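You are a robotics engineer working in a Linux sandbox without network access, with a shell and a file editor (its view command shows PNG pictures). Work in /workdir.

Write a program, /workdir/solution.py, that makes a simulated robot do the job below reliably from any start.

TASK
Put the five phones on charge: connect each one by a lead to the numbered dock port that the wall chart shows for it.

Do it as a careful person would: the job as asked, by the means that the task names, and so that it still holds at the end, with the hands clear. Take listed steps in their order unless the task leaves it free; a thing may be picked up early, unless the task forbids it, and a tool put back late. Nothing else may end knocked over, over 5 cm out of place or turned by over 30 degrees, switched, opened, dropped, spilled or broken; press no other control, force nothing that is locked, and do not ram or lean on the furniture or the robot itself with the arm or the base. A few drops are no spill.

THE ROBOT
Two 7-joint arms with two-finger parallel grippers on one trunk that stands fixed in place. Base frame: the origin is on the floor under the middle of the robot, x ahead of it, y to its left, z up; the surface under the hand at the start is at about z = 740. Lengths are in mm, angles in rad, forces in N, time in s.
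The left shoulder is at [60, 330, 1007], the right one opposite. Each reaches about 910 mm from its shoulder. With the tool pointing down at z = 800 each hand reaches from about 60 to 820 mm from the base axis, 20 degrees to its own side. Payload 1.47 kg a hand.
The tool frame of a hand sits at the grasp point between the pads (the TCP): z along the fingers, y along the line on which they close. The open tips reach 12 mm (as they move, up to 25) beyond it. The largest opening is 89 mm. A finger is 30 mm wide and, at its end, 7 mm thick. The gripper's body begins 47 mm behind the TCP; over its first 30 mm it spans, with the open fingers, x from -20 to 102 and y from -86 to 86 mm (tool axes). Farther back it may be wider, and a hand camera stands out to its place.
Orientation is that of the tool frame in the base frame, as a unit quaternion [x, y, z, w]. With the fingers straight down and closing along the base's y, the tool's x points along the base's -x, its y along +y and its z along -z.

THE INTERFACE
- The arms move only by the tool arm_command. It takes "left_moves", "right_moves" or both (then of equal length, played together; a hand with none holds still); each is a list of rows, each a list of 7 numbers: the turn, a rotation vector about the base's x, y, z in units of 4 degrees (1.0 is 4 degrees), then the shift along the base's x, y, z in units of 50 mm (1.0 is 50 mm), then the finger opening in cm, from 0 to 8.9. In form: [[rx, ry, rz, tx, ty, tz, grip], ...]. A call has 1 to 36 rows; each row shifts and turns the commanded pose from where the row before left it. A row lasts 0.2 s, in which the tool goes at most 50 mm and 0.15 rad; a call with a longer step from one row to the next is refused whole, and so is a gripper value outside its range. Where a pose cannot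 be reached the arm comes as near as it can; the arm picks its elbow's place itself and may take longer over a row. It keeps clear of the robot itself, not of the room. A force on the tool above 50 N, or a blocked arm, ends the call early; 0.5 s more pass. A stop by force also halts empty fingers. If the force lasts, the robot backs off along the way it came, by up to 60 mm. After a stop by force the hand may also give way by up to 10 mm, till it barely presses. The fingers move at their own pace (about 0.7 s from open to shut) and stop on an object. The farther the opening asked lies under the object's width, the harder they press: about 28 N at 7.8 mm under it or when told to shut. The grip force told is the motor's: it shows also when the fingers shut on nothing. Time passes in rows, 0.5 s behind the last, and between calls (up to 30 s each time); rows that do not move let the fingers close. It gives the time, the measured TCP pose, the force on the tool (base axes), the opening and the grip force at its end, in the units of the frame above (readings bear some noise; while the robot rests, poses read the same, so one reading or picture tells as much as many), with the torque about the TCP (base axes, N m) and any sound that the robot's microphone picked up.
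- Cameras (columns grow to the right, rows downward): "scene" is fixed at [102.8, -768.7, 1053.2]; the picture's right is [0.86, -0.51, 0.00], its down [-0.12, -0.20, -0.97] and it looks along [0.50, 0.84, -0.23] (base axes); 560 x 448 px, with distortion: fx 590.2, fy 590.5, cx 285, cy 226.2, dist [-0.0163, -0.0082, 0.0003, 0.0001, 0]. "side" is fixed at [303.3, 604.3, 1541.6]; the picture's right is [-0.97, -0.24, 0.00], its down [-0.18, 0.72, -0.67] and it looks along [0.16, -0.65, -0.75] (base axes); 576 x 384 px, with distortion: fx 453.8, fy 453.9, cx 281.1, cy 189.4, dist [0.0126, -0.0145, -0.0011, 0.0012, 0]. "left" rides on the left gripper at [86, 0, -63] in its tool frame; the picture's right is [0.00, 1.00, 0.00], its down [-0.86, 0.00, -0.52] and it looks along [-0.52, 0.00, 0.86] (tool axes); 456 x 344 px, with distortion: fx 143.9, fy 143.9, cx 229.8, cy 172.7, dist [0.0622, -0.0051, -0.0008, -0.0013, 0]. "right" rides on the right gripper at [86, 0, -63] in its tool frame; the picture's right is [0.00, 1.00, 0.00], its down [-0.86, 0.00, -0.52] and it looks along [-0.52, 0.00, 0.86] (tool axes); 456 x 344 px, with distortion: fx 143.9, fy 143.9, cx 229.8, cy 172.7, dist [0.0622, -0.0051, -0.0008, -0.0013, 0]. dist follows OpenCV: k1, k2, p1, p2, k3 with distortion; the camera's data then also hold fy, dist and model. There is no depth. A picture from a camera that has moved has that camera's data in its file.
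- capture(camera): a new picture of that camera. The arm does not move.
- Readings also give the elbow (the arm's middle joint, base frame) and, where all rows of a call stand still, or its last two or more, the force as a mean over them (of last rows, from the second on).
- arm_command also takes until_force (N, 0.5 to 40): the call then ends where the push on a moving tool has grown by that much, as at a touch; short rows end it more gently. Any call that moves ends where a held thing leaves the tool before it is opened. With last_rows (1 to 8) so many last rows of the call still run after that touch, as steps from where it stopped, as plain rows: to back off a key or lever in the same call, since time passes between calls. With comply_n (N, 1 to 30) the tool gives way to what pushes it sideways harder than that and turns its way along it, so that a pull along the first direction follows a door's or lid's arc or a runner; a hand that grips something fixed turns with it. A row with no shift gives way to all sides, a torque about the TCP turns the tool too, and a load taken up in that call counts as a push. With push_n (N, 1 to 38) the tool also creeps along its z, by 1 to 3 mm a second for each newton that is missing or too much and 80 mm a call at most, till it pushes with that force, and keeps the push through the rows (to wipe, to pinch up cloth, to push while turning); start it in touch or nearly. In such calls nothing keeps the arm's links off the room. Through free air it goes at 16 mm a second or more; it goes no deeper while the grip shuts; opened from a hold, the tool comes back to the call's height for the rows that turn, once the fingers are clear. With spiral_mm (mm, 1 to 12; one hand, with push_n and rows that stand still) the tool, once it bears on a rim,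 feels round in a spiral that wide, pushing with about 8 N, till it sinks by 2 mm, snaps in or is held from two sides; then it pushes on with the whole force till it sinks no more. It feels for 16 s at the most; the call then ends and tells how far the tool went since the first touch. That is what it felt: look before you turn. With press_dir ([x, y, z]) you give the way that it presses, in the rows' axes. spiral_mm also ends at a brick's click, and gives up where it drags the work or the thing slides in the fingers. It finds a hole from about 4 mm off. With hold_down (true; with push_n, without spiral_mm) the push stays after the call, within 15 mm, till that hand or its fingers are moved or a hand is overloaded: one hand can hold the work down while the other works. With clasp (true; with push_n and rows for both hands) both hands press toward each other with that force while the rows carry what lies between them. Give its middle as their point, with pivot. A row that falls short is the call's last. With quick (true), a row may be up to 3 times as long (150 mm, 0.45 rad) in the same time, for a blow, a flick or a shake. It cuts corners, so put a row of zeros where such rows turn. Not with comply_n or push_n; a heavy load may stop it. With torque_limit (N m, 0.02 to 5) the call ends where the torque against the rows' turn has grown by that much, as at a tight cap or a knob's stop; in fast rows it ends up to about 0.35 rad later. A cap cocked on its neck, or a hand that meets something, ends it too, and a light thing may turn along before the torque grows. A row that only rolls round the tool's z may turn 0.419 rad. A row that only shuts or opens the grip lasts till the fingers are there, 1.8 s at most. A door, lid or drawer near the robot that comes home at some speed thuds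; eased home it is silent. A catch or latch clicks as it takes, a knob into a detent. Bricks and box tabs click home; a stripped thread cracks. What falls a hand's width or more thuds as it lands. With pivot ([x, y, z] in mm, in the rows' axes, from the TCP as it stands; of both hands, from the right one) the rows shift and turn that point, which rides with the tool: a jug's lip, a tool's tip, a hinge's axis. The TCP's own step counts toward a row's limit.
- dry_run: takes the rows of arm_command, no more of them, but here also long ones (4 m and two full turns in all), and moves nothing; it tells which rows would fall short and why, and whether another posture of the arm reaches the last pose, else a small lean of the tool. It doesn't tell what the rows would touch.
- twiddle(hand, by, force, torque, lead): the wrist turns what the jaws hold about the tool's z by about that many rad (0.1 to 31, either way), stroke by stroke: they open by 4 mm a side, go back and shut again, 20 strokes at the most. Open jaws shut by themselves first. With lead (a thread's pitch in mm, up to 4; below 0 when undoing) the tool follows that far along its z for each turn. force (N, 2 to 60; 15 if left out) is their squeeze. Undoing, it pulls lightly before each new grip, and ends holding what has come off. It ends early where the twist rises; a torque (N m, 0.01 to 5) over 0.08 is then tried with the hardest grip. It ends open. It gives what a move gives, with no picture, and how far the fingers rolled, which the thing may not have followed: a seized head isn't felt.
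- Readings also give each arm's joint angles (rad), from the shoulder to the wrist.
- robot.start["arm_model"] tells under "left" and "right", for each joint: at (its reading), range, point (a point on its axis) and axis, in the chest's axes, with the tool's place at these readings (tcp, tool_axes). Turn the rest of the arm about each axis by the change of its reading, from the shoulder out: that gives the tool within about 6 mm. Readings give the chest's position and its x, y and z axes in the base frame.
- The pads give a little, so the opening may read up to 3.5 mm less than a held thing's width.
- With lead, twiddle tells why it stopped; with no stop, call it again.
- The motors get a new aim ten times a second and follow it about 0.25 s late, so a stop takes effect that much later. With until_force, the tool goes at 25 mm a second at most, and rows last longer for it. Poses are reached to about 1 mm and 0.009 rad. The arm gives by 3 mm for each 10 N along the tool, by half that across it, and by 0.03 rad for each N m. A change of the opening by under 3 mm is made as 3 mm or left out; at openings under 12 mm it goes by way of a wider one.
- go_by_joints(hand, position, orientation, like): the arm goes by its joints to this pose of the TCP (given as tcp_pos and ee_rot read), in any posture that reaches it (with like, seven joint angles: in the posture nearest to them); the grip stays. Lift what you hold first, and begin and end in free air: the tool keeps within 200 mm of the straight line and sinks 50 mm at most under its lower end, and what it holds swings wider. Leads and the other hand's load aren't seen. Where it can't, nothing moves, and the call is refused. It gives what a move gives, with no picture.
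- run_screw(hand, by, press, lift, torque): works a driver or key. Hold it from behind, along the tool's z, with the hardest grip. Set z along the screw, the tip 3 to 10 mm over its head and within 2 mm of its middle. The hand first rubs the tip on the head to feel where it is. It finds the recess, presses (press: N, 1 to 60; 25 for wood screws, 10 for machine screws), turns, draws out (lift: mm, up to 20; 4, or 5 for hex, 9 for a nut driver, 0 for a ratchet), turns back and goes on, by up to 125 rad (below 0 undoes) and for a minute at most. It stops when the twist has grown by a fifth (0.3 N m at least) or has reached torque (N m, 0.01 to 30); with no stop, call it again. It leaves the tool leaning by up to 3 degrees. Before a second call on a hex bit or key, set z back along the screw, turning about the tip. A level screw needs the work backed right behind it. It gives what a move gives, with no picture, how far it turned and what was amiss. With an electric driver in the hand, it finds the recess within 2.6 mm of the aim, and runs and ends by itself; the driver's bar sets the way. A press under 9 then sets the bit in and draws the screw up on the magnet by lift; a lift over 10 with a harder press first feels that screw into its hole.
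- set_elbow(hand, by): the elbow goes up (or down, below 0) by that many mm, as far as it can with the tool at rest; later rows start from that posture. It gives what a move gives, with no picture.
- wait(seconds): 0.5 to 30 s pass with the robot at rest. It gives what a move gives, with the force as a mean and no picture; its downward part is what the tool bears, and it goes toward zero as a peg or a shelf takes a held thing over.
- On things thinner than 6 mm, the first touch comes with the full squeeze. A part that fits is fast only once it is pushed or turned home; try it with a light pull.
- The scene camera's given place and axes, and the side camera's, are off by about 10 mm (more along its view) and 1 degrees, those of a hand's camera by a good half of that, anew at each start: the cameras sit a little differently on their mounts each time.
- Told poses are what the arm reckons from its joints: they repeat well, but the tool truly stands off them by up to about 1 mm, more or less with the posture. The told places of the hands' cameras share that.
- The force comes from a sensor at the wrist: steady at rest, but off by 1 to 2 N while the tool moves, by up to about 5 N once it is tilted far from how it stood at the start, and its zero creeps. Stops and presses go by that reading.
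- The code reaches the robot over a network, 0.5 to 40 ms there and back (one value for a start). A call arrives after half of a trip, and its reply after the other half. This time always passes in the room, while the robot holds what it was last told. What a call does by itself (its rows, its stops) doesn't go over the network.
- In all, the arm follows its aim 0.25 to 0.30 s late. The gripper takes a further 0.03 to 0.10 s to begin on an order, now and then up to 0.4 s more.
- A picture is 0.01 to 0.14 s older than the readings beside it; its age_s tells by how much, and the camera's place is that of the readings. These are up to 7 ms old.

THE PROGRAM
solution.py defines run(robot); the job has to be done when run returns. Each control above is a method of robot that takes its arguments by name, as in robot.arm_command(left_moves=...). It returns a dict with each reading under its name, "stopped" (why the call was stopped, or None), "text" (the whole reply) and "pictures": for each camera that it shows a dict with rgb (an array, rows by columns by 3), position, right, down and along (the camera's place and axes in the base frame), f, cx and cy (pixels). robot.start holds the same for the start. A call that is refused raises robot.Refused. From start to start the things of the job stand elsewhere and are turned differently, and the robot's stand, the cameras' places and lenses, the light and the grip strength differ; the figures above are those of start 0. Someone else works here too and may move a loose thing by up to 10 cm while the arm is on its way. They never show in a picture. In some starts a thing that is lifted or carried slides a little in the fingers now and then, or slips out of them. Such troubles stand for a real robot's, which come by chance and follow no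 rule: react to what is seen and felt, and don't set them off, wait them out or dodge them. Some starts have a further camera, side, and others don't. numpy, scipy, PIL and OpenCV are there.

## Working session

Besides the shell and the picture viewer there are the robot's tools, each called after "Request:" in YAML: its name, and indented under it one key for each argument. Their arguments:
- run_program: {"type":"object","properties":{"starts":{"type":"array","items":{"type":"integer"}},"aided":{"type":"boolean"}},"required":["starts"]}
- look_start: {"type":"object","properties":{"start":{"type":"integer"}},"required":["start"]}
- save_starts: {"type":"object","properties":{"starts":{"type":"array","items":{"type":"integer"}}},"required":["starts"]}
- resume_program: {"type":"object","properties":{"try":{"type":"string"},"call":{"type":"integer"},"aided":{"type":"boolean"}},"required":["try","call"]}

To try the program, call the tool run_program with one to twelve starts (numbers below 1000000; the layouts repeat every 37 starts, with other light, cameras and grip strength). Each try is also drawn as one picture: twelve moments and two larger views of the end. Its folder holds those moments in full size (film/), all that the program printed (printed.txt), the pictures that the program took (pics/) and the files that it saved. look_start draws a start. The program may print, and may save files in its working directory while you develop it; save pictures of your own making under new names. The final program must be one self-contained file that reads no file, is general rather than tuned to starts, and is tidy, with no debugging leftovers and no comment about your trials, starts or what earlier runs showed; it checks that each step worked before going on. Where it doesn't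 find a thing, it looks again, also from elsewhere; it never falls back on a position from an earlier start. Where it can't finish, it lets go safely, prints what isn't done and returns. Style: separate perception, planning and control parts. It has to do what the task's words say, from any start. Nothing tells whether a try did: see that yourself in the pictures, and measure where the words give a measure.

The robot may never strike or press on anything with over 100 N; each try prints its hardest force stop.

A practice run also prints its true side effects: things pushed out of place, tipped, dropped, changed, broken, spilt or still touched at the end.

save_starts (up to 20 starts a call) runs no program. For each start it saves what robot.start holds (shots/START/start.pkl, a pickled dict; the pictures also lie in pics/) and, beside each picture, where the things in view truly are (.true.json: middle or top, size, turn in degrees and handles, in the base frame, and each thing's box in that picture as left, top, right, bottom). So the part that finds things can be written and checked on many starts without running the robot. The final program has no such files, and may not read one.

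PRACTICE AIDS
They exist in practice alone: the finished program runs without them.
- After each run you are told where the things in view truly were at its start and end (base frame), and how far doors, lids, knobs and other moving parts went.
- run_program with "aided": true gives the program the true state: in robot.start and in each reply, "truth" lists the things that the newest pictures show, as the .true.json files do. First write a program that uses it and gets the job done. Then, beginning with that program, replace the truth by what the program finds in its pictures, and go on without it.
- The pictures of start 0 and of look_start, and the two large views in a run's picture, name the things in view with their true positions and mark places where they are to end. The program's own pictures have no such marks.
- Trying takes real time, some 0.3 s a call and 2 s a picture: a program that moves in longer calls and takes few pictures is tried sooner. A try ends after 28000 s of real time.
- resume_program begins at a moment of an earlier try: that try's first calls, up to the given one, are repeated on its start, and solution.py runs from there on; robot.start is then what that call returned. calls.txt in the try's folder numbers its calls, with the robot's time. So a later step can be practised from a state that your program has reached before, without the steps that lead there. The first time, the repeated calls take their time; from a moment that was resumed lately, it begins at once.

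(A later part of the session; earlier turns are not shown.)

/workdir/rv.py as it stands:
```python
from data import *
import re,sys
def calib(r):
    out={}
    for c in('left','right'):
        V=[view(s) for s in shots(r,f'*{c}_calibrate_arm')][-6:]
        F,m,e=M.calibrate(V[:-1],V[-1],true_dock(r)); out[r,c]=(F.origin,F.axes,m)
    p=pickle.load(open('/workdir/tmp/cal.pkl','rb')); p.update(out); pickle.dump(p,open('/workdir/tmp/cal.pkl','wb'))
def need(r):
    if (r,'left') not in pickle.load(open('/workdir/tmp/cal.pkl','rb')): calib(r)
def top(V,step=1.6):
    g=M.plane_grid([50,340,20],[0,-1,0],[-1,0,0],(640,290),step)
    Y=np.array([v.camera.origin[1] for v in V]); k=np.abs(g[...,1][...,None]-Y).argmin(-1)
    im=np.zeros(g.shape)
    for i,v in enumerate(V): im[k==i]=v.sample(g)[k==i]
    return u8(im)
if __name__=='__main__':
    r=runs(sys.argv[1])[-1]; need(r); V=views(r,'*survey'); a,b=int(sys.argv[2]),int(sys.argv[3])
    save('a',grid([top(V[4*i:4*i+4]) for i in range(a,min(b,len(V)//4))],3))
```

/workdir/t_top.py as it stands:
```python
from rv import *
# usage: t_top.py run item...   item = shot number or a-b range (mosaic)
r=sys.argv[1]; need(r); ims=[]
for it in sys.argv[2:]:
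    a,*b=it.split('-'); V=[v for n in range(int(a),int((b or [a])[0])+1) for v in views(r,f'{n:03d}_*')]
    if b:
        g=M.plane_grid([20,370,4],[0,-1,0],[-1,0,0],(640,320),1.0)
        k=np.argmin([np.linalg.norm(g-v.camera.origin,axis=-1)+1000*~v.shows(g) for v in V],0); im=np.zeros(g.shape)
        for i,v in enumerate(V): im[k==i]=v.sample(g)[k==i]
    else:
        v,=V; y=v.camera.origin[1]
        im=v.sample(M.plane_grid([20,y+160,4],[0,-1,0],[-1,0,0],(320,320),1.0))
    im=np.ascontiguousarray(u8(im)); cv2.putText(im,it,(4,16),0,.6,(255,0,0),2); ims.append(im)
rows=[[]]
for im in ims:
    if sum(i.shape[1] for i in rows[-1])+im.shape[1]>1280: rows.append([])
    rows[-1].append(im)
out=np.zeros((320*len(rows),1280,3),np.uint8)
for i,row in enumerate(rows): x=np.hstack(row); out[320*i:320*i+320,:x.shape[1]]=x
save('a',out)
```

Request:
run_program:
  starts: [112,114,115,116,117,118,119,120,122,123,124,125]
  aided: true

```text
start 112: the program ran to its end; ended at 793 s after 450 calls; force stops 0; side effects: none; picture: runs/024_start112/film.png
truly, at the start (base frame, mm): white charging lead middle [323.0, 326.0, 742.0]; wide white plug middle [441.0, 325.0, 744.0], turned -103.0 degrees; slim white plug middle [428.0, 273.0, 744.0], turned -103.0 degrees; black charging lead middle [372.0, 242.0, 742.0]; wide black plug middle [492.0, 253.0, 744.0], turned -105.0 degrees; slim black plug middle [478.0, 200.0, 744.0], turned -105.0 degrees; purple charging lead middle [366.0, 115.0, 742.0]; wide purple plug middle [478.0, 150.0, 744.0], turned -86.0 degrees; slim purple plug middle [482.0, 97.0, 744.0], turned -86.0 degrees; pink charging lead middle [350.0, 20.0, 742.0]; wide pink plug middle [467.0, 35.0, 744.0], turned -96.0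 degrees; slim pink plug middle [461.0, -19.0, 744.0], turned -96.0 degrees; grey charging lead middle [354.0, -87.0, 742.0]; wide grey plug middle [471.0, -104.0, 744.0], turned -112.0 degrees; round grey plug middle [454.0, -156.0, 744.0], turned -112.0 degrees; yellow cased phone middle [610.0, -67.0, 789.0], turned -90.0 degrees
truly, at the end (base frame, mm): white charging lead middle [443.0, 274.0, 760.0]; wide white plug middle [534.0, 193.0, 760.0], turned -90.0 degrees; slim white plug middle [538.0, 349.0, 789.0], turned -90.0 degrees; black charging lead middle [473.0, 112.0, 767.0]; wide black plug middle [534.0, -15.0, 760.0], turned -90.0 degrees; slim black plug middle [538.0, 244.0, 789.0], turned -89.0 degrees; purple charging lead middle [428.0, 214.0, 757.0]; wide purple plug middle [534.0, 297.0, 760.0], turned -90.0 degrees; slim purple plug middle [538.0, 141.0, 789.0], turned -90.0 degrees; pink charging lead middle [443.0, -20.0, 758.0]; wide pink plug middle [534.0, -119.0, 760.0], turned -90.0 degrees; slim pink plug middle [538.0, 37.0, 789.0], turned -90.0 degrees; grey charging lead middle [434.0, -12.0, 754.0]; wide grey plug middle [534.0, 89.0, 760.0], turned -90.0 degrees; round grey plug middle [542.0, -67.0, 789.0], turned -90.0 degrees; dust brush middle [312.0, 530.0, 784.0], turned -90.0 degrees

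start 114: the program ran to its end; ended at 1126 s after 641 calls; force stops 0; side effects: none; picture: runs/024_start114/film.png
truly, at the start (base frame, mm): white charging lead middle [298.0, 220.0, 743.0]; wide white plug middle [378.0, 293.0, 744.0], turned -66.0 degrees; slim white plug middle [421.0, 251.0, 744.0], turned -69.0 degrees; black charging lead middle [287.0, 164.0, 743.0]; wide black plug middle [403.0, 143.0, 744.0], turned -109.0 degrees; slim black plug middle [382.0, 95.0, 744.0], turned -116.0 degrees; purple charging lead middle [334.0, -29.0, 742.0]; wide purple plug middle [440.0, 23.0, 744.0], turned -77.0 degrees; slim purple plug middle [451.0, -30.0, 744.0], turned -77.0 degrees; pink charging lead middle [330.0, -132.0, 742.0]; wide pink plug middle [434.0, -76.0, 744.0], turned -75.0 degrees; slim pink plug middle [448.0, -128.0, 744.0], turned -75.0 degrees; grey charging lead middle [321.0, -250.0, 742.0]; wide grey plug middle [420.0, -187.0, 744.0], turned -71.0 degrees; round grey plug middle [442.0, -237.0, 744.0], turned -71.0 degrees; yellow cased phone middle [560.0, -167.0, 789.0], turned -90.0 degrees
truly, at the end (base frame, mm): white charging lead middle [393.0, 174.0, 760.0]; wide white plug middle [484.0, 93.0, 760.0], turned -90.0 degrees; slim white plug middle [488.0, 249.0, 789.0], turned -90.0 degrees; black charging lead middle [413.0, 17.0, 763.0]; wide black plug middle [484.0, -115.0, 760.0], turned -91.0 degrees; slim black plug middle [488.0, 145.0, 789.0], turned -89.0 degrees; purple charging lead middle [377.0, 115.0, 757.0]; wide purple plug middle [484.0, 197.0, 760.0], turned -90.0 degrees; slim purple plug middle [486.0, 42.0, 789.0], turned -92.0 degrees; pink charging lead middle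 [390.0, -123.0, 757.0]; wide pink plug middle [484.0, -218.0, 760.0], turned -91.0 degrees; slim pink plug middle [487.0, -64.0, 788.0], turned -87.0 degrees; grey charging lead middle [385.0, -114.0, 754.0]; wide grey plug middle [484.0, -12.0, 760.0], turned -87.0 degrees; round grey plug middle [491.0, -167.0, 789.0], turned -90.0 degrees; dust brush middle [262.0, 430.0, 784.0], turned -90.0 degrees

start 115: the program ran to its end; ended at 761 s after 435 calls; force stops 0; side effects: none; picture: runs/024_start115/film.png
truly, at the start (base frame, mm): white charging lead middle [374.0, 327.0, 742.0]; wide white plug middle [496.0, 331.0, 744.0], turned -123.0 degrees; slim white plug middle [467.0, 286.0, 744.0], turned -123.0 degrees; black charging lead middle [362.0, 181.0, 742.0]; wide black plug middle [478.0, 203.0, 744.0], turned -93.0 degrees; slim black plug middle [475.0, 149.0, 744.0], turned -93.0 degrees; purple charging lead middle [382.0, 40.0, 742.0]; wide purple plug middle [493.0, 78.0, 744.0], turned -84.0 degrees; slim purple plug middle [499.0, 24.0, 744.0], turned -84.0 degrees; pink charging lead middle [394.0, -64.0, 742.0]; wide pink plug middle [507.0, -29.0, 744.0], turned -86.0 degrees; slim pink plug middle [511.0, -83.0, 744.0], turned -86.0 degrees; grey charging lead middle [353.0, -181.0, 742.0]; wide grey plug middle [459.0, -130.0, 744.0], turned -78.0 degrees; round grey plug middle [474.0, -182.0, 744.0], turned -78.0 degrees; cleaning putty pot middle [312.0, 599.0, 761.0], turned -90.0 degrees
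truly, at the end (base frame, mm): white charging lead middle [448.0, 230.0, 761.0]; wide white plug middle [533.0, 143.0, 761.0], turned -90.0 degrees; slim white plug middle [538.0, 299.0, 789.0], turned -90.0 degrees; black charging lead middle [464.0, 67.0, 764.0]; wide black plug middle [534.0, -65.0, 760.0], turned -90.0 degrees; slim black plug middle [538.0, 195.0, 789.0], turned -90.0 degrees; purple charging lead middle [428.0, 165.0, 757.0]; wide purple plug middle [534.0, 247.0, 760.0], turned -90.0 degrees; slim purple plug middle [538.0, 91.0, 789.0], turned -90.0 degrees; pink charging lead middle [442.0, -71.0, 758.0]; wide pink plug middle [534.0, -169.0, 760.0], turned -91.0 degrees; slim pink plug middle [538.0, -13.0, 789.0], turned -90.0 degrees; grey charging lead middle [434.0, -62.0, 754.0]; wide grey plug middle [534.0, 39.0, 760.0], turned -89.0 degrees; round grey plug middle [542.0, -117.0, 789.0], turned -90.0 degrees; dust brush middle [312.0, 480.0, 784.0], turned -90.0 degrees

start 116: the program ran to its end; ended at 1336 s after 866 calls; force stops 0; side effects: cc bottle was pushed out of place; cc bottle is still touched; picture: runs/024_start116/film.png
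truly, at the start (base frame, mm): white charging lead middle [362.0, 184.0, 743.0]; wide white plug middle [447.0, 263.0, 744.0], turned -61.0 degrees; slim white plug middle [476.0, 217.0, 744.0], turned -61.0 degrees; black charging lead middle [325.0, 125.0, 743.0]; wide black plug middle [444.0, 118.0, 744.0], turned -104.0 degrees; slim black plug middle [426.0, 68.0, 744.0], turned -109.0 degrees; purple charging lead middle [381.0, 7.0, 742.0]; wide purple plug middle [485.0, 63.0, 744.0], turned -75.0 degrees; slim purple plug middle [499.0, 11.0, 744.0], turned -75.0 degrees; pink charging lead middle [364.0, -124.0, 742.0]; wide pink plug middle [468.0, -68.0, 744.0], turned -75.0 degrees; slim pink plug middle [482.0, -120.0, 744.0], turned -75.0 degrees; grey charging lead middle [355.0, -269.0, 742.0]; wide grey plug middle [458.0, -212.0, 744.0], turned -74.0 degrees; round grey plug middle [477.0, -263.0, 744.0], turned -74.0 degrees; screen spray middle [312.0, 317.0, 793.0], turned -90.0 degrees
truly, at the end (base frame, mm): white charging lead middle [331.0, 197.0, 743.0]; wide white plug middle [445.0, 262.0, 744.0], turned -67.0 degrees; slim white plug middle [414.0, 234.0, 744.0], turned -42.0 degrees; black charging lead middle [323.0, 137.0, 743.0]; wide black plug middle [416.0, 189.0, 744.0], turned -81.0 degrees; slim black plug middle [451.0, 136.0, 744.0], turned -82.0 degrees; purple charging lead middle [362.0, 53.0, 742.0]; wide purple plug middle [476.0, 93.0, 744.0], turned -84.0 degrees; slim purple plug middle [476.0, 41.0, 744.0], turned -84.0 degrees; pink charging lead middle [407.0, -67.0, 754.0]; wide pink plug middle [485.0, -10.0, 744.0], turned -86.0 degrees; slim pink plug middle [538.0, -63.0, 789.0], turned -90.0 degrees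; grey charging lead middle [427.0, -93.0, 759.0]; wide grey plug middle [534.0, -11.0, 760.0], turned -90.0 degrees; round grey plug middle [542.0, -167.0, 789.0], turned -90.0 degrees; screen spray middle [311.0, 489.0, 967.0], turned -34.0 degrees

start 117: the program ran to its end; ended at 1189 s after 681 calls; force stops 0; side effects: none; picture: runs/024_start117/film.png
truly, at the start (base frame, mm): white charging lead middle [308.0, 212.0, 742.0]; wide white plug middle [420.0, 248.0, 744.0], turned -86.0 degrees; slim white plug middle [424.0, 194.0, 744.0], turned -86.0 degrees; black charging lead middle [273.0, 111.0, 742.0]; wide black plug middle [389.0, 132.0, 744.0], turned -93.0 degrees; slim black plug middle [386.0, 78.0, 744.0], turned -93.0 degrees; purple charging lead middle [324.0, 50.0, 742.0]; wide purple plug middle [446.0, 57.0, 744.0], turned -114.0 degrees; slim purple plug middle [425.0, 7.0, 744.0], turned -114.0 degrees; pink charging lead middle [277.0, -140.0, 743.0]; wide pink plug middle [386.0, -79.0, 744.0], turned -69.0 degrees; slim pink plug middle [386.0, -134.0, 744.0], turned -70.0 degrees; grey charging lead middle [252.0, -208.0, 743.0]; wide grey plug middle [363.0, -180.0, 744.0], turned -92.0 degrees; round grey plug middle [373.0, -234.0, 744.0], turned -90.0 degrees; yellow cased phone middle [560.0, -167.0, 789.0], turned -90.0 degrees
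truly, at the end (base frame, mm): white charging lead middle [393.0, 173.0, 759.0]; wide white plug middle [484.0, 93.0, 759.0], turned -90.0 degrees; slim white plug middle [488.0, 249.0, 789.0], turned -90.0 degrees; black charging lead middle [414.0, 16.0, 764.0]; wide black plug middle [484.0, -115.0, 760.0], turned -91.0 degrees; slim black plug middle [487.0, 144.0, 789.0], turned -89.0 degrees; purple charging lead middle [380.0, 104.0, 757.0]; wide purple plug middle [484.0, 197.0, 760.0], turned -90.0 degrees; slim purple plug middle [488.0, 41.0, 789.0], turned -91.0 degrees; pink charging lead middle [394.0, -126.0, 756.0]; wide pink plug middle [483.0, -218.0, 760.0], turned -93.0 degrees; slim pink plug middle [488.0, -63.0, 788.0], turned -89.0 degrees; grey charging lead middle [384.0, -112.0, 753.0]; wide grey plug middle [484.0, -11.0, 759.0], turned -88.0 degrees; round grey plug middle [491.0, -167.0, 789.0], turned -90.0 degrees; dust brush middle [262.0, 430.0, 784.0], turned -90.0 degrees

start 118: the program ran to its end; ended at 882 s after 522 calls; force stops 0; side effects: none; picture: runs/024_start118/film.png
truly, at the start (base frame, mm): white charging lead middle [325.0, 239.0, 742.0]; wide white plug middle [439.0, 267.0, 744.0], turned -89.0 degrees; slim white plug middle [439.0, 213.0, 744.0], turned -89.0 degrees; black charging lead middle [308.0, 100.0, 742.0]; wide black plug middle [411.0, 156.0, 744.0], turned -75.0 degrees; slim black plug middle [425.0, 104.0, 744.0], turned -75.0 degrees; purple charging lead middle [335.0, -2.0, 743.0]; wide purple plug middle [446.0, 23.0, 744.0], turned -84.0 degrees; slim purple plug middle [451.0, -3.0, 744.0], turned -83.0 degrees; pink charging lead middle [333.0,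 -69.0, 742.0]; wide pink plug middle [450.0, -67.0, 744.0], turned -96.0 degrees; slim pink plug middle [440.0, -119.0, 744.0], turned -102.0 degrees; grey charging lead middle [324.0, -151.0, 742.0]; wide grey plug middle [436.0, -188.0, 744.0], turned -121.0 degrees; round grey plug middle [411.0, -236.0, 744.0], turned -121.0 degrees; yellow cased phone middle [560.0, -167.0, 789.0], turned -90.0 degrees
truly, at the end (base frame, mm): white charging lead middle [393.0, 174.0, 760.0]; wide white plug middle [484.0, 93.0, 760.0], turned -90.0 degrees; slim white plug middle [488.0, 249.0, 789.0], turned -90.0 degrees; black charging lead middle [420.0, 13.0, 765.0]; wide black plug middle [484.0, -115.0, 760.0], turned -90.0 degrees; slim black plug middle [487.0, 144.0, 788.0], turned -87.0 degrees; purple charging lead middle [377.0, 114.0, 757.0]; wide purple plug middle [483.0, 197.0, 760.0], turned -90.0 degrees; slim purple plug middle [488.0, 41.0, 789.0], turned -90.0 degrees; pink charging lead middle [393.0, -120.0, 758.0]; wide pink plug middle [484.0, -219.0, 760.0], turned -91.0 degrees; slim pink plug middle [488.0, -63.0, 789.0], turned -90.0 degrees; grey charging lead middle [384.0, -111.0, 754.0]; wide grey plug middle [484.0, -11.0, 760.0], turned -89.0 degrees; round grey plug middle [492.0, -167.0, 789.0], turned -90.0 degrees; swab tube middle [262.0, 483.0, 780.0], turned -90.0 degrees

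start 119: the program ran to its end; ended at 1116 s after 622 calls; force stops 0; side effects: none; picture: runs/024_start119/film.png
truly, at the start (base frame, mm): white charging lead middle [353.0, 249.0, 742.0]; wide white plug middle [463.0, 290.0, 744.0], turned -83.0 degrees; slim white plug middle [470.0, 236.0, 744.0], turned -83.0 degrees; black charging lead middle [387.0, 121.0, 742.0]; wide black plug middle [485.0, 185.0, 744.0], turned -70.0 degrees; slim black plug middle [504.0, 135.0, 744.0], turned -70.0 degrees; purple charging lead middle [360.0, 26.0, 743.0]; wide purple plug middle [472.0, 74.0, 744.0], turned -76.0 degrees; slim purple plug middle [470.0, 28.0, 744.0], turned -77.0 degrees; pink charging lead middle [329.0, -37.0, 743.0]; wide pink plug middle [442.0, -22.0, 744.0], turned -96.0 degrees; slim pink plug middle [445.0, -72.0, 744.0], turned -94.0 degrees; grey charging lead middle [358.0, -123.0, 742.0]; wide grey plug middle [475.0, -131.0, 744.0], turned -107.0 degrees; round grey plug middle [463.0, -184.0, 744.0], turned -107.0 degrees; yellow cased phone middle [610.0, -117.0, 789.0], turned -90.0 degrees
truly, at the end (base frame, mm): white charging lead middle [443.0, 224.0, 760.0]; wide white plug middle [534.0, 143.0, 760.0], turned -90.0 degrees; slim white plug middle [538.0, 299.0, 789.0], turned -90.0 degrees; black charging lead middle [462.0, 65.0, 762.0]; wide black plug middle [534.0, -65.0, 760.0], turned -91.0 degrees; slim black plug middle [537.0, 193.0, 788.0], turned -82.0 degrees; purple charging lead middle [428.0, 164.0, 758.0]; wide purple plug middle [534.0, 247.0, 760.0], turned -90.0 degrees; slim purple plug middle [538.0, 91.0, 789.0], turned -90.0 degrees; pink charging lead middle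 [442.0, -70.0, 758.0]; wide pink plug middle [534.0, -168.0, 760.0], turned -91.0 degrees; slim pink plug middle [538.0, -13.0, 789.0], turned -90.0 degrees; grey charging lead middle [434.0, -62.0, 754.0]; wide grey plug middle [534.0, 39.0, 760.0], turned -89.0 degrees; round grey plug middle [542.0, -117.0, 789.0], turned -90.0 degrees; swab tube middle [312.0, 533.0, 780.0], turned -90.0 degrees

start 120: the program ran to its end; ended at 754 s after 427 calls; force stops 0; side effects: none; picture: runs/024_start120/film.png
truly, at the start (base frame, mm): white charging lead middle [415.0, 230.0, 742.0]; wide white plug middle [531.0, 250.0, 744.0], turned -93.0 degrees; slim white plug middle [528.0, 196.0, 744.0], turned -93.0 degrees; black charging lead middle [381.0, 137.0, 742.0]; wide black plug middle [496.0, 117.0, 744.0], turned -113.0 degrees; slim black plug middle [475.0, 67.0, 744.0], turned -113.0 degrees; purple charging lead middle [436.0, 29.0, 742.0]; wide purple plug middle [554.0, 26.0, 744.0], turned -105.0 degrees; slim purple plug middle [540.0, -26.0, 744.0], turned -105.0 degrees; pink charging lead middle [382.0, -63.0, 742.0]; wide pink plug middle [499.0, -78.0, 744.0], turned -111.0 degrees; slim pink plug middle [480.0, -129.0, 744.0], turned -111.0 degrees; grey charging lead middle [369.0, -263.0, 742.0]; wide grey plug middle [457.0, -184.0, 744.0], turned -61.0 degrees; round grey plug middle [486.0, -230.0, 744.0], turned -61.0 degrees; yellow cased phone middle [660.0, -167.0, 789.0], turned -90.0 degrees
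truly, at the end (base frame, mm): white charging lead middle [492.0, 174.0, 760.0]; wide white plug middle [584.0, 93.0, 760.0], turned -90.0 degrees; slim white plug middle [587.0, 248.0, 789.0], turned -89.0 degrees; black charging lead middle [514.0, 17.0, 763.0]; wide black plug middle [584.0, -115.0, 760.0], turned -90.0 degrees; slim black plug middle [588.0, 145.0, 789.0], turned -90.0 degrees; purple charging lead middle [478.0, 115.0, 757.0]; wide purple plug middle [584.0, 197.0, 760.0], turned -90.0 degrees; slim purple plug middle [587.0, 41.0, 789.0], turned -91.0 degrees; pink charging lead middle [492.0, -119.0, 758.0]; wide pink plug middle [584.0, -218.0, 760.0], turned -91.0 degrees; slim pink plug middle [588.0, -63.0, 789.0], turned -90.0 degrees; grey charging lead middle [484.0, -110.0, 754.0]; wide grey plug middle [584.0, -11.0, 760.0], turned -89.0 degrees; round grey plug middle [592.0, -167.0, 789.0], turned -90.0 degrees; screen spray middle [362.0, 317.0, 793.0], turned -90.0 degrees

start 122: the program ran to its end; ended at 816 s after 460 calls; force stops 0; side effects: none; picture: runs/024_start122/film.png
truly, at the start (base frame, mm): white charging lead middle [265.0, 270.0, 742.0]; wide white plug middle [385.0, 271.0, 744.0], turned -108.0 degrees; slim white plug middle [368.0, 220.0, 744.0], turned -108.0 degrees; black charging lead middle [317.0, 95.0, 742.0]; wide black plug middle [426.0, 138.0, 744.0], turned -82.0 degrees; slim black plug middle [435.0, 85.0, 744.0], turned -82.0 degrees; purple charging lead middle [322.0, 20.0, 742.0]; wide purple plug middle [439.0, 31.0, 744.0], turned -98.0 degrees; slim purple plug middle [431.0, -23.0, 744.0], turned -98.0 degrees; pink charging lead middle [333.0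, -140.0, 742.0]; wide pink plug middle [430.0, -74.0, 744.0], turned -69.0 degrees; slim pink plug middle [450.0, -124.0, 744.0], turned -69.0 degrees; grey charging lead middle [319.0, -271.0, 742.0]; wide grey plug middle [424.0, -219.0, 744.0], turned -77.0 degrees; round grey plug middle [441.0, -271.0, 744.0], turned -77.0 degrees; red cased phone middle [582.0, 145.0, 789.0], turned -90.0 degrees
truly, at the end (base frame, mm): white charging lead middle [392.0, 174.0, 760.0]; wide white plug middle [484.0, 93.0, 760.0], turned -90.0 degrees; slim white plug middle [487.0, 248.0, 788.0], turned -87.0 degrees; black charging lead middle [416.0, 16.0, 764.0]; wide black plug middle [484.0, -115.0, 760.0], turned -90.0 degrees; slim black plug middle [488.0, 145.0, 789.0], turned -89.0 degrees; purple charging lead middle [378.0, 115.0, 757.0]; wide purple plug middle [484.0, 197.0, 760.0], turned -90.0 degrees; slim purple plug middle [488.0, 41.0, 789.0], turned -90.0 degrees; pink charging lead middle [392.0, -119.0, 758.0]; wide pink plug middle [483.0, -219.0, 760.0], turned -91.0 degrees; slim pink plug middle [488.0, -63.0, 789.0], turned -90.0 degrees; grey charging lead middle [384.0, -111.0, 754.0]; wide grey plug middle [484.0, -11.0, 760.0], turned -90.0 degrees; round grey plug middle [491.0, -167.0, 789.0], turned -90.0 degrees; swab tube middle [262.0, 483.0, 780.0], turned -90.0 degrees

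start 123: the program ran to its end; ended at 797 s after 458 calls; force stops 0; side effects: none; picture: runs/024_start123/film.png
truly, at the start (base frame, mm): white charging lead middle [272.0, 315.0, 742.0]; wide white plug middle [389.0, 322.0, 744.0], turned -100.0 degrees; slim white plug middle [380.0, 268.0, 744.0], turned -100.0 degrees; black charging lead middle [281.0, 190.0, 742.0]; wide black plug middle [397.0, 210.0, 744.0], turned -94.0 degrees; slim black plug middle [394.0, 156.0, 744.0], turned -94.0 degrees; purple charging lead middle [300.0, 35.0, 742.0]; wide purple plug middle [404.0, 89.0, 744.0], turned -76.0 degrees; slim purple plug middle [418.0, 37.0, 744.0], turned -76.0 degrees; pink charging lead middle [324.0, -67.0, 742.0]; wide pink plug middle [437.0, -35.0, 744.0], turned -88.0 degrees; slim pink plug middle [440.0, -89.0, 744.0], turned -88.0 degrees; grey charging lead middle [272.0, -161.0, 742.0]; wide grey plug middle [381.0, -118.0, 744.0], turned -82.0 degrees; round grey plug middle [393.0, -171.0, 744.0], turned -82.0 degrees; blue cased phone middle [582.0, 299.0, 789.0], turned -90.0 degrees
truly, at the end (base frame, mm): white charging lead middle [392.0, 223.0, 759.0]; wide white plug middle [484.0, 143.0, 760.0], turned -90.0 degrees; slim white plug middle [487.0, 298.0, 789.0], turned -88.0 degrees; black charging lead middle [419.0, 63.0, 766.0]; wide black plug middle [484.0, -65.0, 760.0], turned -90.0 degrees; slim black plug middle [487.0, 194.0, 788.0], turned -87.0 degrees; purple charging lead middle [378.0, 164.0, 757.0]; wide purple plug middle [484.0, 247.0, 760.0], turned -90.0 degrees; slim purple plug middle [488.0, 91.0, 789.0], turned -90.0 degrees; pink charging lead middle [393.0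, -69.0, 757.0]; wide pink plug middle [484.0, -168.0, 759.0], turned -91.0 degrees; slim pink plug middle [488.0, -13.0, 789.0], turned -90.0 degrees; grey charging lead middle [384.0, -61.0, 753.0]; wide grey plug middle [484.0, 39.0, 759.0], turned -90.0 degrees; round grey plug middle [491.0, -117.0, 789.0], turned -90.0 degrees; swab tube middle [262.0, 533.0, 780.0], turned -90.0 degrees

start 124: the program ran to its end; ended at 1045 s after 586 calls; force stops 0; side effects: none; picture: runs/024_start124/film.png
truly, at the start (base frame, mm): white charging lead middle [429.0, 227.0, 742.0]; wide white plug middle [539.0, 267.0, 744.0], turned -83.0 degrees; slim white plug middle [546.0, 213.0, 744.0], turned -83.0 degrees; black charging lead middle [414.0, 106.0, 742.0]; wide black plug middle [529.0, 85.0, 744.0], turned -114.0 degrees; slim black plug middle [508.0, 35.0, 744.0], turned -114.0 degrees; purple charging lead middle [413.0, -73.0, 742.0]; wide purple plug middle [517.0, -19.0, 744.0], turned -76.0 degrees; slim purple plug middle [531.0, -71.0, 744.0], turned -76.0 degrees; pink charging lead middle [386.0, -165.0, 743.0]; wide pink plug middle [499.0, -124.0, 744.0], turned -82.0 degrees; slim pink plug middle [502.0, -178.0, 744.0], turned -86.0 degrees; grey charging lead middle [371.0, -235.0, 743.0]; wide grey plug middle [487.0, -230.0, 744.0], turned -96.0 degrees; round grey plug middle [484.0, -284.0, 744.0], turned -101.0 degrees; screen spray middle [362.0, 267.0, 793.0], turned -90.0 degrees
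truly, at the end (base frame, mm): white charging lead middle [493.0, 124.0, 760.0]; wide white plug middle [584.0, 43.0, 760.0], turned -90.0 degrees; slim white plug middle [588.0, 199.0, 789.0], turned -90.0 degrees; black charging lead middle [512.0, -35.0, 764.0]; wide black plug middle [584.0, -165.0, 760.0], turned -90.0 degrees; slim black plug middle [587.0, 94.0, 788.0], turned -87.0 degrees; purple charging lead middle [478.0, 64.0, 757.0]; wide purple plug middle [584.0, 147.0, 760.0], turned -90.0 degrees; slim purple plug middle [588.0, -9.0, 789.0], turned -90.0 degrees; pink charging lead middle [496.0, -191.0, 756.0]; wide pink plug middle [584.0, -269.0, 760.0], turned -90.0 degrees; slim pink plug middle [588.0, -113.0, 789.0], turned -90.0 degrees; grey charging lead middle [479.0, -144.0, 754.0]; wide grey plug middle [584.0, -61.0, 760.0], turned -90.0 degrees; round grey plug middle [591.0, -216.0, 789.0], turned -90.0 degrees; swab tube middle [362.0, 433.0, 780.0], turned -90.0 degrees

start 125: the program ran to its end; ended at 859 s after 490 calls; force stops 0; side effects: none; picture: runs/024_start125/film.png
truly, at the start (base frame, mm): white charging lead middle [382.0, 127.0, 742.0]; wide white plug middle [498.0, 142.0, 744.0], turned -96.0 degrees; slim white plug middle [493.0, 89.0, 744.0], turned -96.0 degrees; black charging lead middle [444.0, 42.0, 742.0]; wide black plug middle [557.0, 86.0, 744.0], turned -91.0 degrees; slim black plug middle [557.0, 32.0, 744.0], turned -91.0 degrees; purple charging lead middle [384.0, -64.0, 742.0]; wide purple plug middle [502.0, -68.0, 744.0], turned -105.0 degrees; slim purple plug middle [488.0, -120.0, 744.0], turned -105.0 degrees; pink charging lead middle [442.0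, -172.0, 742.0]; wide pink plug middle [550.0, -116.0, 744.0], turned -92.0 degrees; slim pink plug middle [549.0, -170.0, 744.0], turned -92.0 degrees; grey charging lead middle [391.0, -383.0, 741.0]; wide grey plug middle [475.0, -301.0, 744.0], turned -59.0 degrees; round grey plug middle [507.0, -345.0, 744.0], turned -59.0 degrees; screen spray middle [362.0, 217.0, 793.0], turned -90.0 degrees
truly, at the end (base frame, mm): white charging lead middle [493.0, 74.0, 760.0]; wide white plug middle [584.0, -7.0, 760.0], turned -90.0 degrees; slim white plug middle [588.0, 149.0, 789.0], turned -89.0 degrees; black charging lead middle [516.0, -84.0, 764.0]; wide black plug middle [584.0, -215.0, 760.0], turned -90.0 degrees; slim black plug middle [588.0, 45.0, 789.0], turned -90.0 degrees; purple charging lead middle [478.0, 14.0, 757.0]; wide purple plug middle [584.0, 97.0, 760.0], turned -89.0 degrees; slim purple plug middle [588.0, -59.0, 789.0], turned -90.0 degrees; pink charging lead middle [495.0, -225.0, 757.0]; wide pink plug middle [584.0, -319.0, 760.0], turned -91.0 degrees; slim pink plug middle [588.0, -163.0, 789.0], turned -90.0 degrees; grey charging lead middle [486.0, -215.0, 753.0]; wide grey plug middle [584.0, -111.0, 760.0], turned -90.0 degrees; round grey plug middle [591.0, -267.0, 789.0], turned -90.0 degrees; cleaning putty pot middle [362.0, 449.0, 761.0], turned -90.0 degrees
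```

```bash
cd /workdir && python sm.py '024_start116' && tail -5 runs/024_start116/log.txt
```

```text
== 024_start116
S16
TANGLE wh/bl wh&bl=1.0
 piw#24 pis#25 grw#26 grr#27
whW [-72 312] #28 #29 #30 INSPECT False [-108.4 403.1] -91 0.23 err [128.6 11.1] 120 S31
 pus#35 whs[-62 244.4]#36 blw[-88 190]#37
blS [-72 156] #38 I [-122 79] -19 0.79 RELAY to [-72 152] rest 0.2 w 12.5 run [-12 -0]
 puw#39 piw#40 pus#41
blW [-98 209] #42 I [-87 189] 3 0.86
blW [-98 209] #43 I [-88 189.7] 4 0.83
blW [-98 209] #44 I [-87 189] 3 0.86
whS [-72 251.1] #45 I [-62 243] 22 0.94
whS [-72 251.6] #46 I [-62 243] 23 0.93
whS [-72 251.6] #47 I [-62 243] 23 0.93
whW [-72 312] #48 #49 INSPECT False [-164.1 402.6] 176 EDGE 0.38 err [-73.3 123.5] -149 S50
whW [-72 312] #54 #55 INSPECT False [-161.7 398.3] -179 EDGE 0.51 err [-60 125.1] -154 S56
whW [-72 312] #65 INSPECT False [-269.9 363.4] 18 0.57 err [134.5 -137.4] 9 S66
TANGLE wh/bl wh&bl=1.0
 blw[-77 196.1]#88 whs[-107 174.1]#89
blW [-87 183] #90 I [-84 196] 5 0.91 RELAY to [-147 191] rest 0.3 w 15.8 run [24 -0]
 whs[-92 235.2]#91
whW [-72 312] #92 #93 INSPECT False [-226.7 391.2] -173 0.27 err [-109.9 132.3] -164 S94 MISSING whW ?[-101.5 273.3 3.9]
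whS [-72 260] INSPECT False [-88.6 235.7] 16 0.87 S108 MISSING whW ?[-101.5 273.3 3.9]
whS [-72 260] #122 I [-91 241] 22 0.67 S123 MISSING whW ?[-101.5 273.3 3.9]
whS [-72 260] INSPECT False [-90.6 240.7] 22 0.87 err [-38.2 20.5] 26 S137
TANGLE MISSING whW ?[-101.5 273.3 3.9]
grR #169 I [-71 -156] 5 0.58 GRIP rest 0.5 w 8.9 SEATED (0, 0) [12.9 -0.4 -0.3] MISSING whW ?[-101.5 273.3 3.9]
piS #171 I [-70 -61] 12 0.83 GRIP rest 0.5 w 12.5 SEATED (0, 0) [7.5 0 -0.1] MISSING whW ?[-101.5 273.3 3.9]
piW #173 I [-63 0] 4 0.8 S174
piW #178 I [-63 0] 4 0.81 S179
piW #183 I [-62 0] 4 0.8 S184
 grW#188
puS #190 INSPECT False [-72.6 51.1] 4 0.53 S191
puS #195 INSPECT False [-73.3 51.2] 6 0.5 S196
puS #200 INSPECT False [-72.2 51.3] 6 0.53 S201
blS #210 INSPECT False [-101.4 148.5] 6 0.7 S211
blS #220 INSPECT False [-101.6 148.5] 8 0.7 S221
blS #230 INSPECT False [-99.5 148.3] 8 0.69 err [3.3 -1.5] 0 S231 MISSING blS ?[-96.1 147.3 3.9]
Stopped: dev abort. Not done: whS. Not done: whW. Not done: blS. Not done: blW. Not done: puS. Not done: puW. Not done: piW.
REAL 1888 cpu 154
Not done: black lead's wide plug into port 4.
Not done: purple lead's slim plug into phone 3 from the left.
Not done: purple lead's wide plug into port 1.
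Not done: pink lead's wide plug into port 5.
REAL 1888 cpu 154
```

View /workdir/runs/024_start116/film.png

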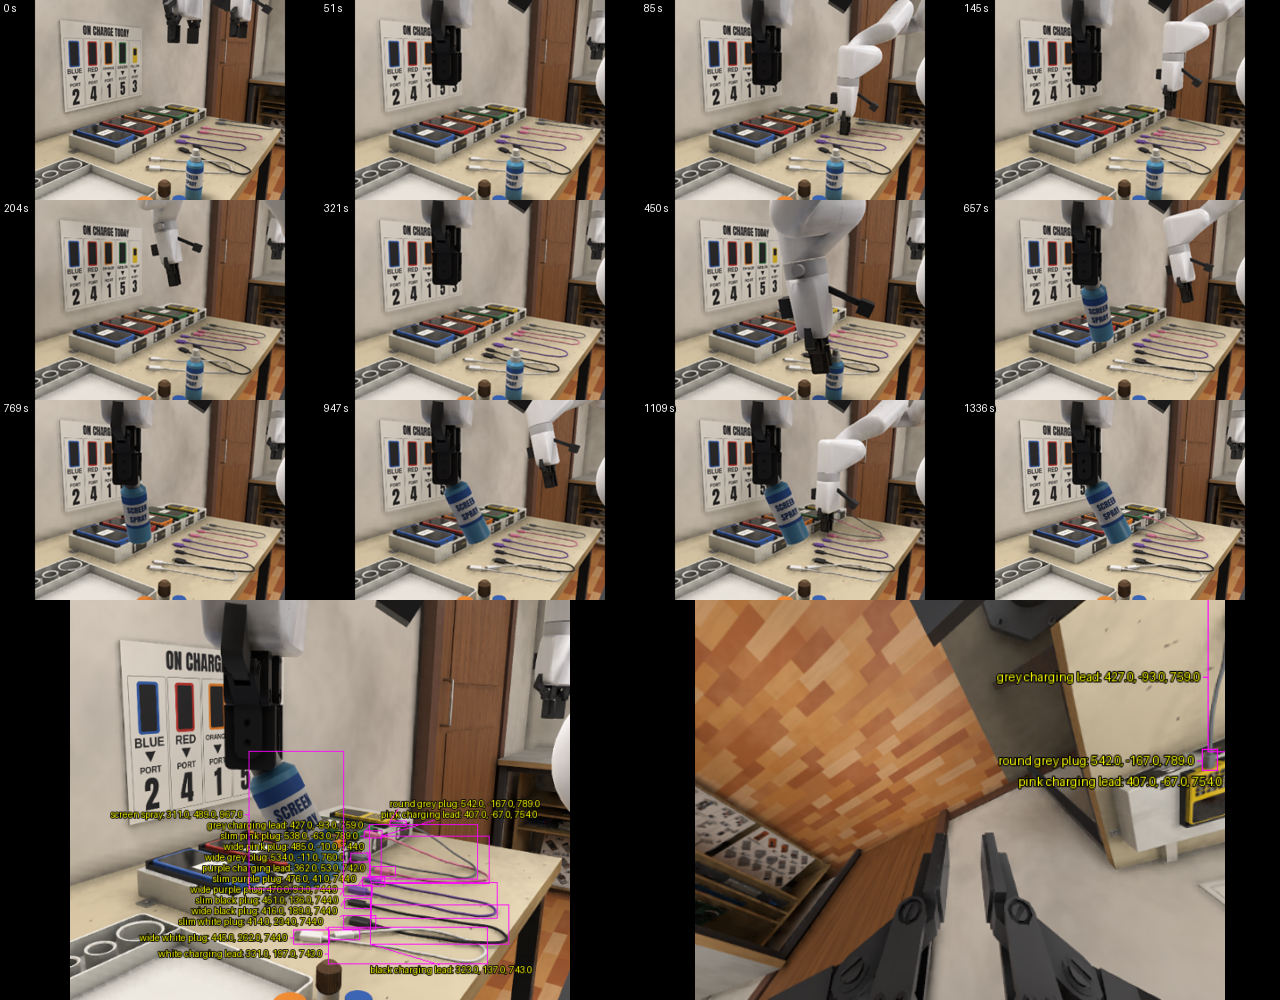

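```bash
cd /workdir && grep -m2 STATE runs/024_start116/log.txt; python sm.py '024_start11[245789]'; python sm.py '024_start12*'; python t_top.py 024_start116 16-19 31-34 28 29 30 65
```

```text
STATE whS -71,229,28 | whW -100,275,30 | blS -122,80,-18<wh | blW -103,131,-14<wh | puS -49,23,14 | puW -64,74,14 | piS -66,-109,14 | piW -81,-58,14 | grR -73,-252,16 | grW -91,-201,16
STATE whS -71,229,28 | whW -100,275,30 | blS -122,80,-18<wh | blW -103,131,-14<wh | puS -49,23,14 | puW -64,74,14 | piS -66,-109,14 | piW -73,-22,-0 | grR -73,-252,16 | grW -91,-201,16
== 024_start112
S16
TANGLE
 whw#24
whS [-72 260] #25 I [-119 183] -14 0.92 RELAY to [-72 260] rest 1.2 w 12.2 run [-66 2]
 blw[-125 208]#26 bls#27 puw#28 pus#29 piw#30 pis#31 grw#32 grr#33 S34
TANGLE
 grR#42 piS#44 piW#46 grW#48 puS#50 blS#52 puW#54
blW #56 #57 I [-104 249] 6 0.96 RELAY to [-135 212] rest 0.9 w 15.8 run [-59 -16]
 blW#58 whS#60
whW #62 I [-61 317] 6 0.92 GRIP rest 0.8 w 15.8 SEATED (0, 1.4) [7.9 -0.2 0.4]
REAL 1231 cpu 37
== 024_start114
S16
TANGLE bl/wh wh&bl=-1.0
 blw[-115 204]#24 bls#25 puw#26 pus#27 piw#28 pis#29 grw#30 grr#31 whw#32 S33
TANGLE bl/wh wh&bl=-1.0
 whs[-87 243.9]#41
blW [-57 257.9] #42 I [-107 207] -10 0.87 [740.0, 750.0] RELAY to [-47 277.9] rest 1.3 w 16.0
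 whs[-147 241]#43 blw[-125 204]#44 whs#45 S46 bls#50 S51
TANGLE bl/wh wh&bl=-1.0
 whs[-87 243.9]#59 blw[-47 277.9]#60
whS [-87 285] #61 I [-86 243] 3 0.87 !!#331 left hand out of reach, approached as fa !!#332 the left forearm leant on something, up RELAY to [-137 281] FLIP rest 1.4 w 12.3
 blw[-125 208]#62 whs#63 S64
TANGLE
 grR#72 piS#74 piW#76
grW #78 I [-64 -99] 8 0.71 GRIP rest 1.1 w 16.0 c 3 !!#459 hardest press of base, trunk or arm so f S79
 grW#83 puS#85 blS#87 puW#89
blW #91 #92 I [-93 232] 31 0.92 GRIP rest 1.3 w 16.0 SEATED (0, 0) [8.3 0.1 0.6]
 whS#94
whW !!#593 left hand out of reach, approached as fa #96 #97 I [-79 325] 19 0.91 GRIP rest 1.5 w 16.0 SEATED (0, 0) [7.9 0.4 0.4]
REAL 1704 cpu 57
== 024_start115
!!#3 left hand out of reach, approached as fa S16
TANGLE
 blw[-125 208]#24 bls#25 puw#26 pus#27 piw#28 pis#29 grw#30 grr#31 whw#32 S33
TANGLE
 grR#41 piS#43 piW#45 grW#47 puS#49 blS#51 puW#53 blW#55 whS#57
whW #59 I [-71 312] -14 0.95 GRIP rest 0.9 w 15.9 SEATED (0, 1.4) [7.1 0.7 0.8]
REAL 1142 cpu 33
== 024_start117
S16
TANGLE gr/pi pi&gr=-0.7
 piw[-125 0]#24 pis#25 grw#26 grr#27 whw#28 whs#29 blw[-125 208]#30
blS [-72 156] #31 I [-112 88] -5 0.9 S32
 pus[-92 48]#36
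blS [-72 156] #37 I [-111 88] -4 0.84 S38
blS [-72 156] #42 I [-111 88] -5 0.84 S43
blS [-72 156] #47 I [-111 89] -5 0.85 RELAY to [-125 129.2] rest 4.4 w 10.8 c 112 run [12]
puW [-125 72.3] #48 I [-62 65.6] -19 0.78 RELAY to [-165 72.3] rest 1.2 w 16.0 run [24] S49
 pus#53 S54
puW [-125 68.6] #58 I [-156 84] -8 0.87 RELAY to [-165 52.6] rest 0.8 w 16.0 run [-57 -20]
puW [-125 69.1] #59 I [-150 72] -5 0.66 S60
TANGLE gr/pi pi&gr=-1.0
 pis[-87 -68.1]#68 grw[-57 -30.1]#69 pis[-77 1]#70 grw#71
blS [-72 156] #72 I [-105 90] -19 0.7 RELAY to [-72 156] rest 1.1 w 12.4 run [12]
 pis#73 puw#74 S75
TANGLE pi/gr
 grR#83 piS#85 grW#87
piW #89 I [-114 21] 47 0.89 RELAY to [-115 0] rest 1.4 w 16.0 run [-18]
piW #90 #91 I [-66 15] -5 0.85 GRIP rest 0.9 w 16.0 c 2 SEATED (0, 0) [4.3 -0.8 0]
 puS#93
blS #95 I [-72 155] 6 0.67 GRIP rest 1.0 w 12.4 SEATED (0, 1.4) [6.2 0.3 0.1]
 puW#97
blW #99 I [-103 231] 36 0.68 err [3 -0.3] 0 GRIP rest 0.6 w 16.0 SEATED (0, 0) [6.4 0.6 0.5]
whS #101 I [-72 258] 4 0.88 err [2 -0] 0 GRIP rest -0.0 w 12.4 SEATED (0, 0) [4.7 0 -0.4]
 whW#103
REAL 1869 cpu 65
== 024_start118
S16
TANGLE pu/pi
 puw#24 pus#25 piw#26 pis#27 grw#28 grr#29
whW [-72 312] #30 #31 #32 INSPECT False [-97.6 400.8] -5 EDGE 0.64 err [50.1 -118.8] 6 S33
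 blw[-125 191.1]#37 bls#38 whs[-82 244.2]#39 puw#40 blw[-125 204]#41 whs[-92 248.3]#42
whW [-72 312] #43 #44 INSPECT False [-109.8 401.5] -8 EDGE 0.76 err [68.4 -115] 9 S45
 whw#49 S50
TANGLE
 grR#58 piS#60 piW#62 grW#64 puS#66 blS#68 puW#70
blW #72 I [-107 223] 32 0.79 RELAY to [-145 208] rest 0.5 w 16.1 run [-12]
 blW#73 whS#75 whW#77
REAL 1330 cpu 48
== 024_start119
S16
TANGLE pu/pi pu&pi=1.0
 whw#24 whs#25 blw[-125 208]#26 bls#27 puw#28 pus#29 piw#30 pis#31 grw#32 grr#33 S34
TANGLE pu/pi pu&pi=1.0
piW [-87 28.1] #42 I [-71 -0] 1 0.8
 pus[-117 -25.9]#43 piw[-77 -25]#44
puS [-72 52] #45 I [-117 -28] -4 EDGE 0.7 err [0 2] 5 RELAY to [-72 52] rest 0.5 w 12.9 run [-74 -4] S46
puS [-72 52] #50 I [-108 -20] -4 0.84 RELAY to [-72 52] rest 0.2 w 12.3 run [-18] S51
TANGLE pu/pi pu&pi=1.0
 piw[-87 16.1]#59 pus[-47 -13.9]#60 piw[-117 -25]#61 pus#62 piw#63 S64
TANGLE pi/pu
 grR#72 piS#74 piW#76 grW#78 puS#80 blS#82 puW#84 blW#86 whS#88 whW#90
REAL 1701 cpu 53
== 024_start120
S16
TANGLE
 grr#24 whw#25 whs#26 blw[-125 208]#27
blS [-72 156] #28 I [-122 78] -23 0.88 RELAY to [-72 156] rest 0.8 w 12.4 c 1 run [-24 -0]
 puw#29 pus#30 piw#31 pis#32 grw#33 S34
TANGLE
 grR#42 piS#44 piW#46 grW#48 puS#50 blS#52 puW#54
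blW #56 #57 I [-95 233] 36 0.92 GRIP rest 0.9 w 16.1 SEATED (0, 0) [8.1 0 0.3]
 whS#59 whW#61
REAL 1149 cpu 37
== 024_start122
S16
TANGLE
 blw[-125 189.6]#24 bls#25 puw#26 pus#27 piw#28 pis#29 grw#30 grr#31
whW [-72 312] #32 I [-114 282] -18 0.93 RELAY to [-72 312] FLIP rest 0.7 w 16.0
 whs#33 blw[-125 208]#34 S35
TANGLE
 grR#43 piS#45 piW#47 grW#49 puS#51 blS#53 puW#55
blW #57 #58 I [-102 237] 44 0.84 RELAY to [-135 216] rest 0.6 w 16.0 run [-6]
 blW#59 whS#61 whW#63
REAL 1240 cpu 38
== 024_start123
S16
TANGLE
 puw#24 pus#25 piw#26 pis#27 grw#28 grr#29 blw[-135 195.1]#30 bls#31
whS [-72 261] #32 I [-117 229] -10 0.93 RELAY to [-62 249] rest 2.1 w 12.4
whW [-72 312] #33 I [-108 283] -13 0.95 RELAY to [-72 312] FLIP rest 1.0 w 16.1
 puw#34 S35
TANGLE
 grR#43 piS#45 piW#47 grW#49 puS#51 blS#53 puW#55
blW #57 #58 I [-99 228] 33 0.88 RELAY to [-145 208] rest 1.2 w 16.1 run [-18]
 blW#59 whS#61
whW !!#412 left hand out of reach, approached as fa #63 I [-62 317] 6 0.94 GRIP rest 1.1 w 16.1 SEATED (0, 0) [7.2 -0.2 0.2]
REAL 1177 cpu 37
== 024_start124
S16
TANGLE
blW [-125 208] REFUSED go_by_joints it found no way there; nothing moved #24 I [-69 147] -24 0.76 RELAY to [-125 208] rest 0.7 w 16.0
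 bls#25 puw#26 pus#27 piw#28 pis#29 grw#30 grr#31 whw#32 whs#33 S34
TANGLE pi/gr pi&gr=1.0
 grw[-77 -91.9]#42 pis[-117 -121.9]#43 grw[-77 -129]#44
piS [-72 -52] #45 I [-116 -121] -4 0.91 RELAY to [-125 -81.2] rest 1.6 w 13.6 c 17 run [6 -0]
piS [-72 -52] #46 I [-123 -80] 0 0.88 RELAY to [-125 -52] CORD [-222 -78] rest 0.8 w 2.0 c 7 S47
 grw#51 pis#52 S53
TANGLE
 grR#61 piS#63 grW#65
piW #67 #68 I [-74 7.8] 8 0.88 RELAY to [-145 4] rest 0.8 w 16.0 run [-51 -3]
piW #69 I [-134 12] 44 0.87 GRIP rest 0.9 w 16.0 SEATED (0, 1.4) [8.1 0 0.7]
 puS#71 blS#73 puW#75
blW #77 #78 I [-96 232] 34 0.77 GRIP rest 0.5 w 16.0 SEATED (0, 0) [7.7 0.3 0.5]
 whS#80 whW#82
REAL 1575 cpu 49
== 024_start125
S16
TANGLE
 grw#24 grr#25 puw#26
puS [-72 52] #27 I [-111 -8] -16 0.84 RELAY to [-72 52] rest 0.6 w 13.0 run [-12]
 whw#28
whS [-72 260] #29 I [-103 199] -6 0.95 RELAY to [-72 260] rest 0.6 w 13.0 run [-30 0]
 blw[-125 208]#30 bls#31 blw[-125 208]#32 S33
TANGLE
 grR#41 piS#43 piW#45
grW #47 I [-60 -95] 13 0.74 RELAY to [-62 -120] rest 0.8 w 15.8 c 1 run [6 -0]
 grW#48 puS#50 blS#52 puW#54
blW REFUSED go_by_joints it found no way there; nothing moved #56 #57 I [-78 243] 13 0.88 RELAY to [-135 216] rest 0.5 w 6.1 run [-35 -4] S58
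 blW#62 whS#64
whW #66 I [-61 317] 6 0.92 GRIP rest 0.5 w 15.8 SEATED (0, 1.4) [8.4 -0.2 0.7] !!#457 left hand out of reach, approached as fa
REAL 1320 cpu 37
```

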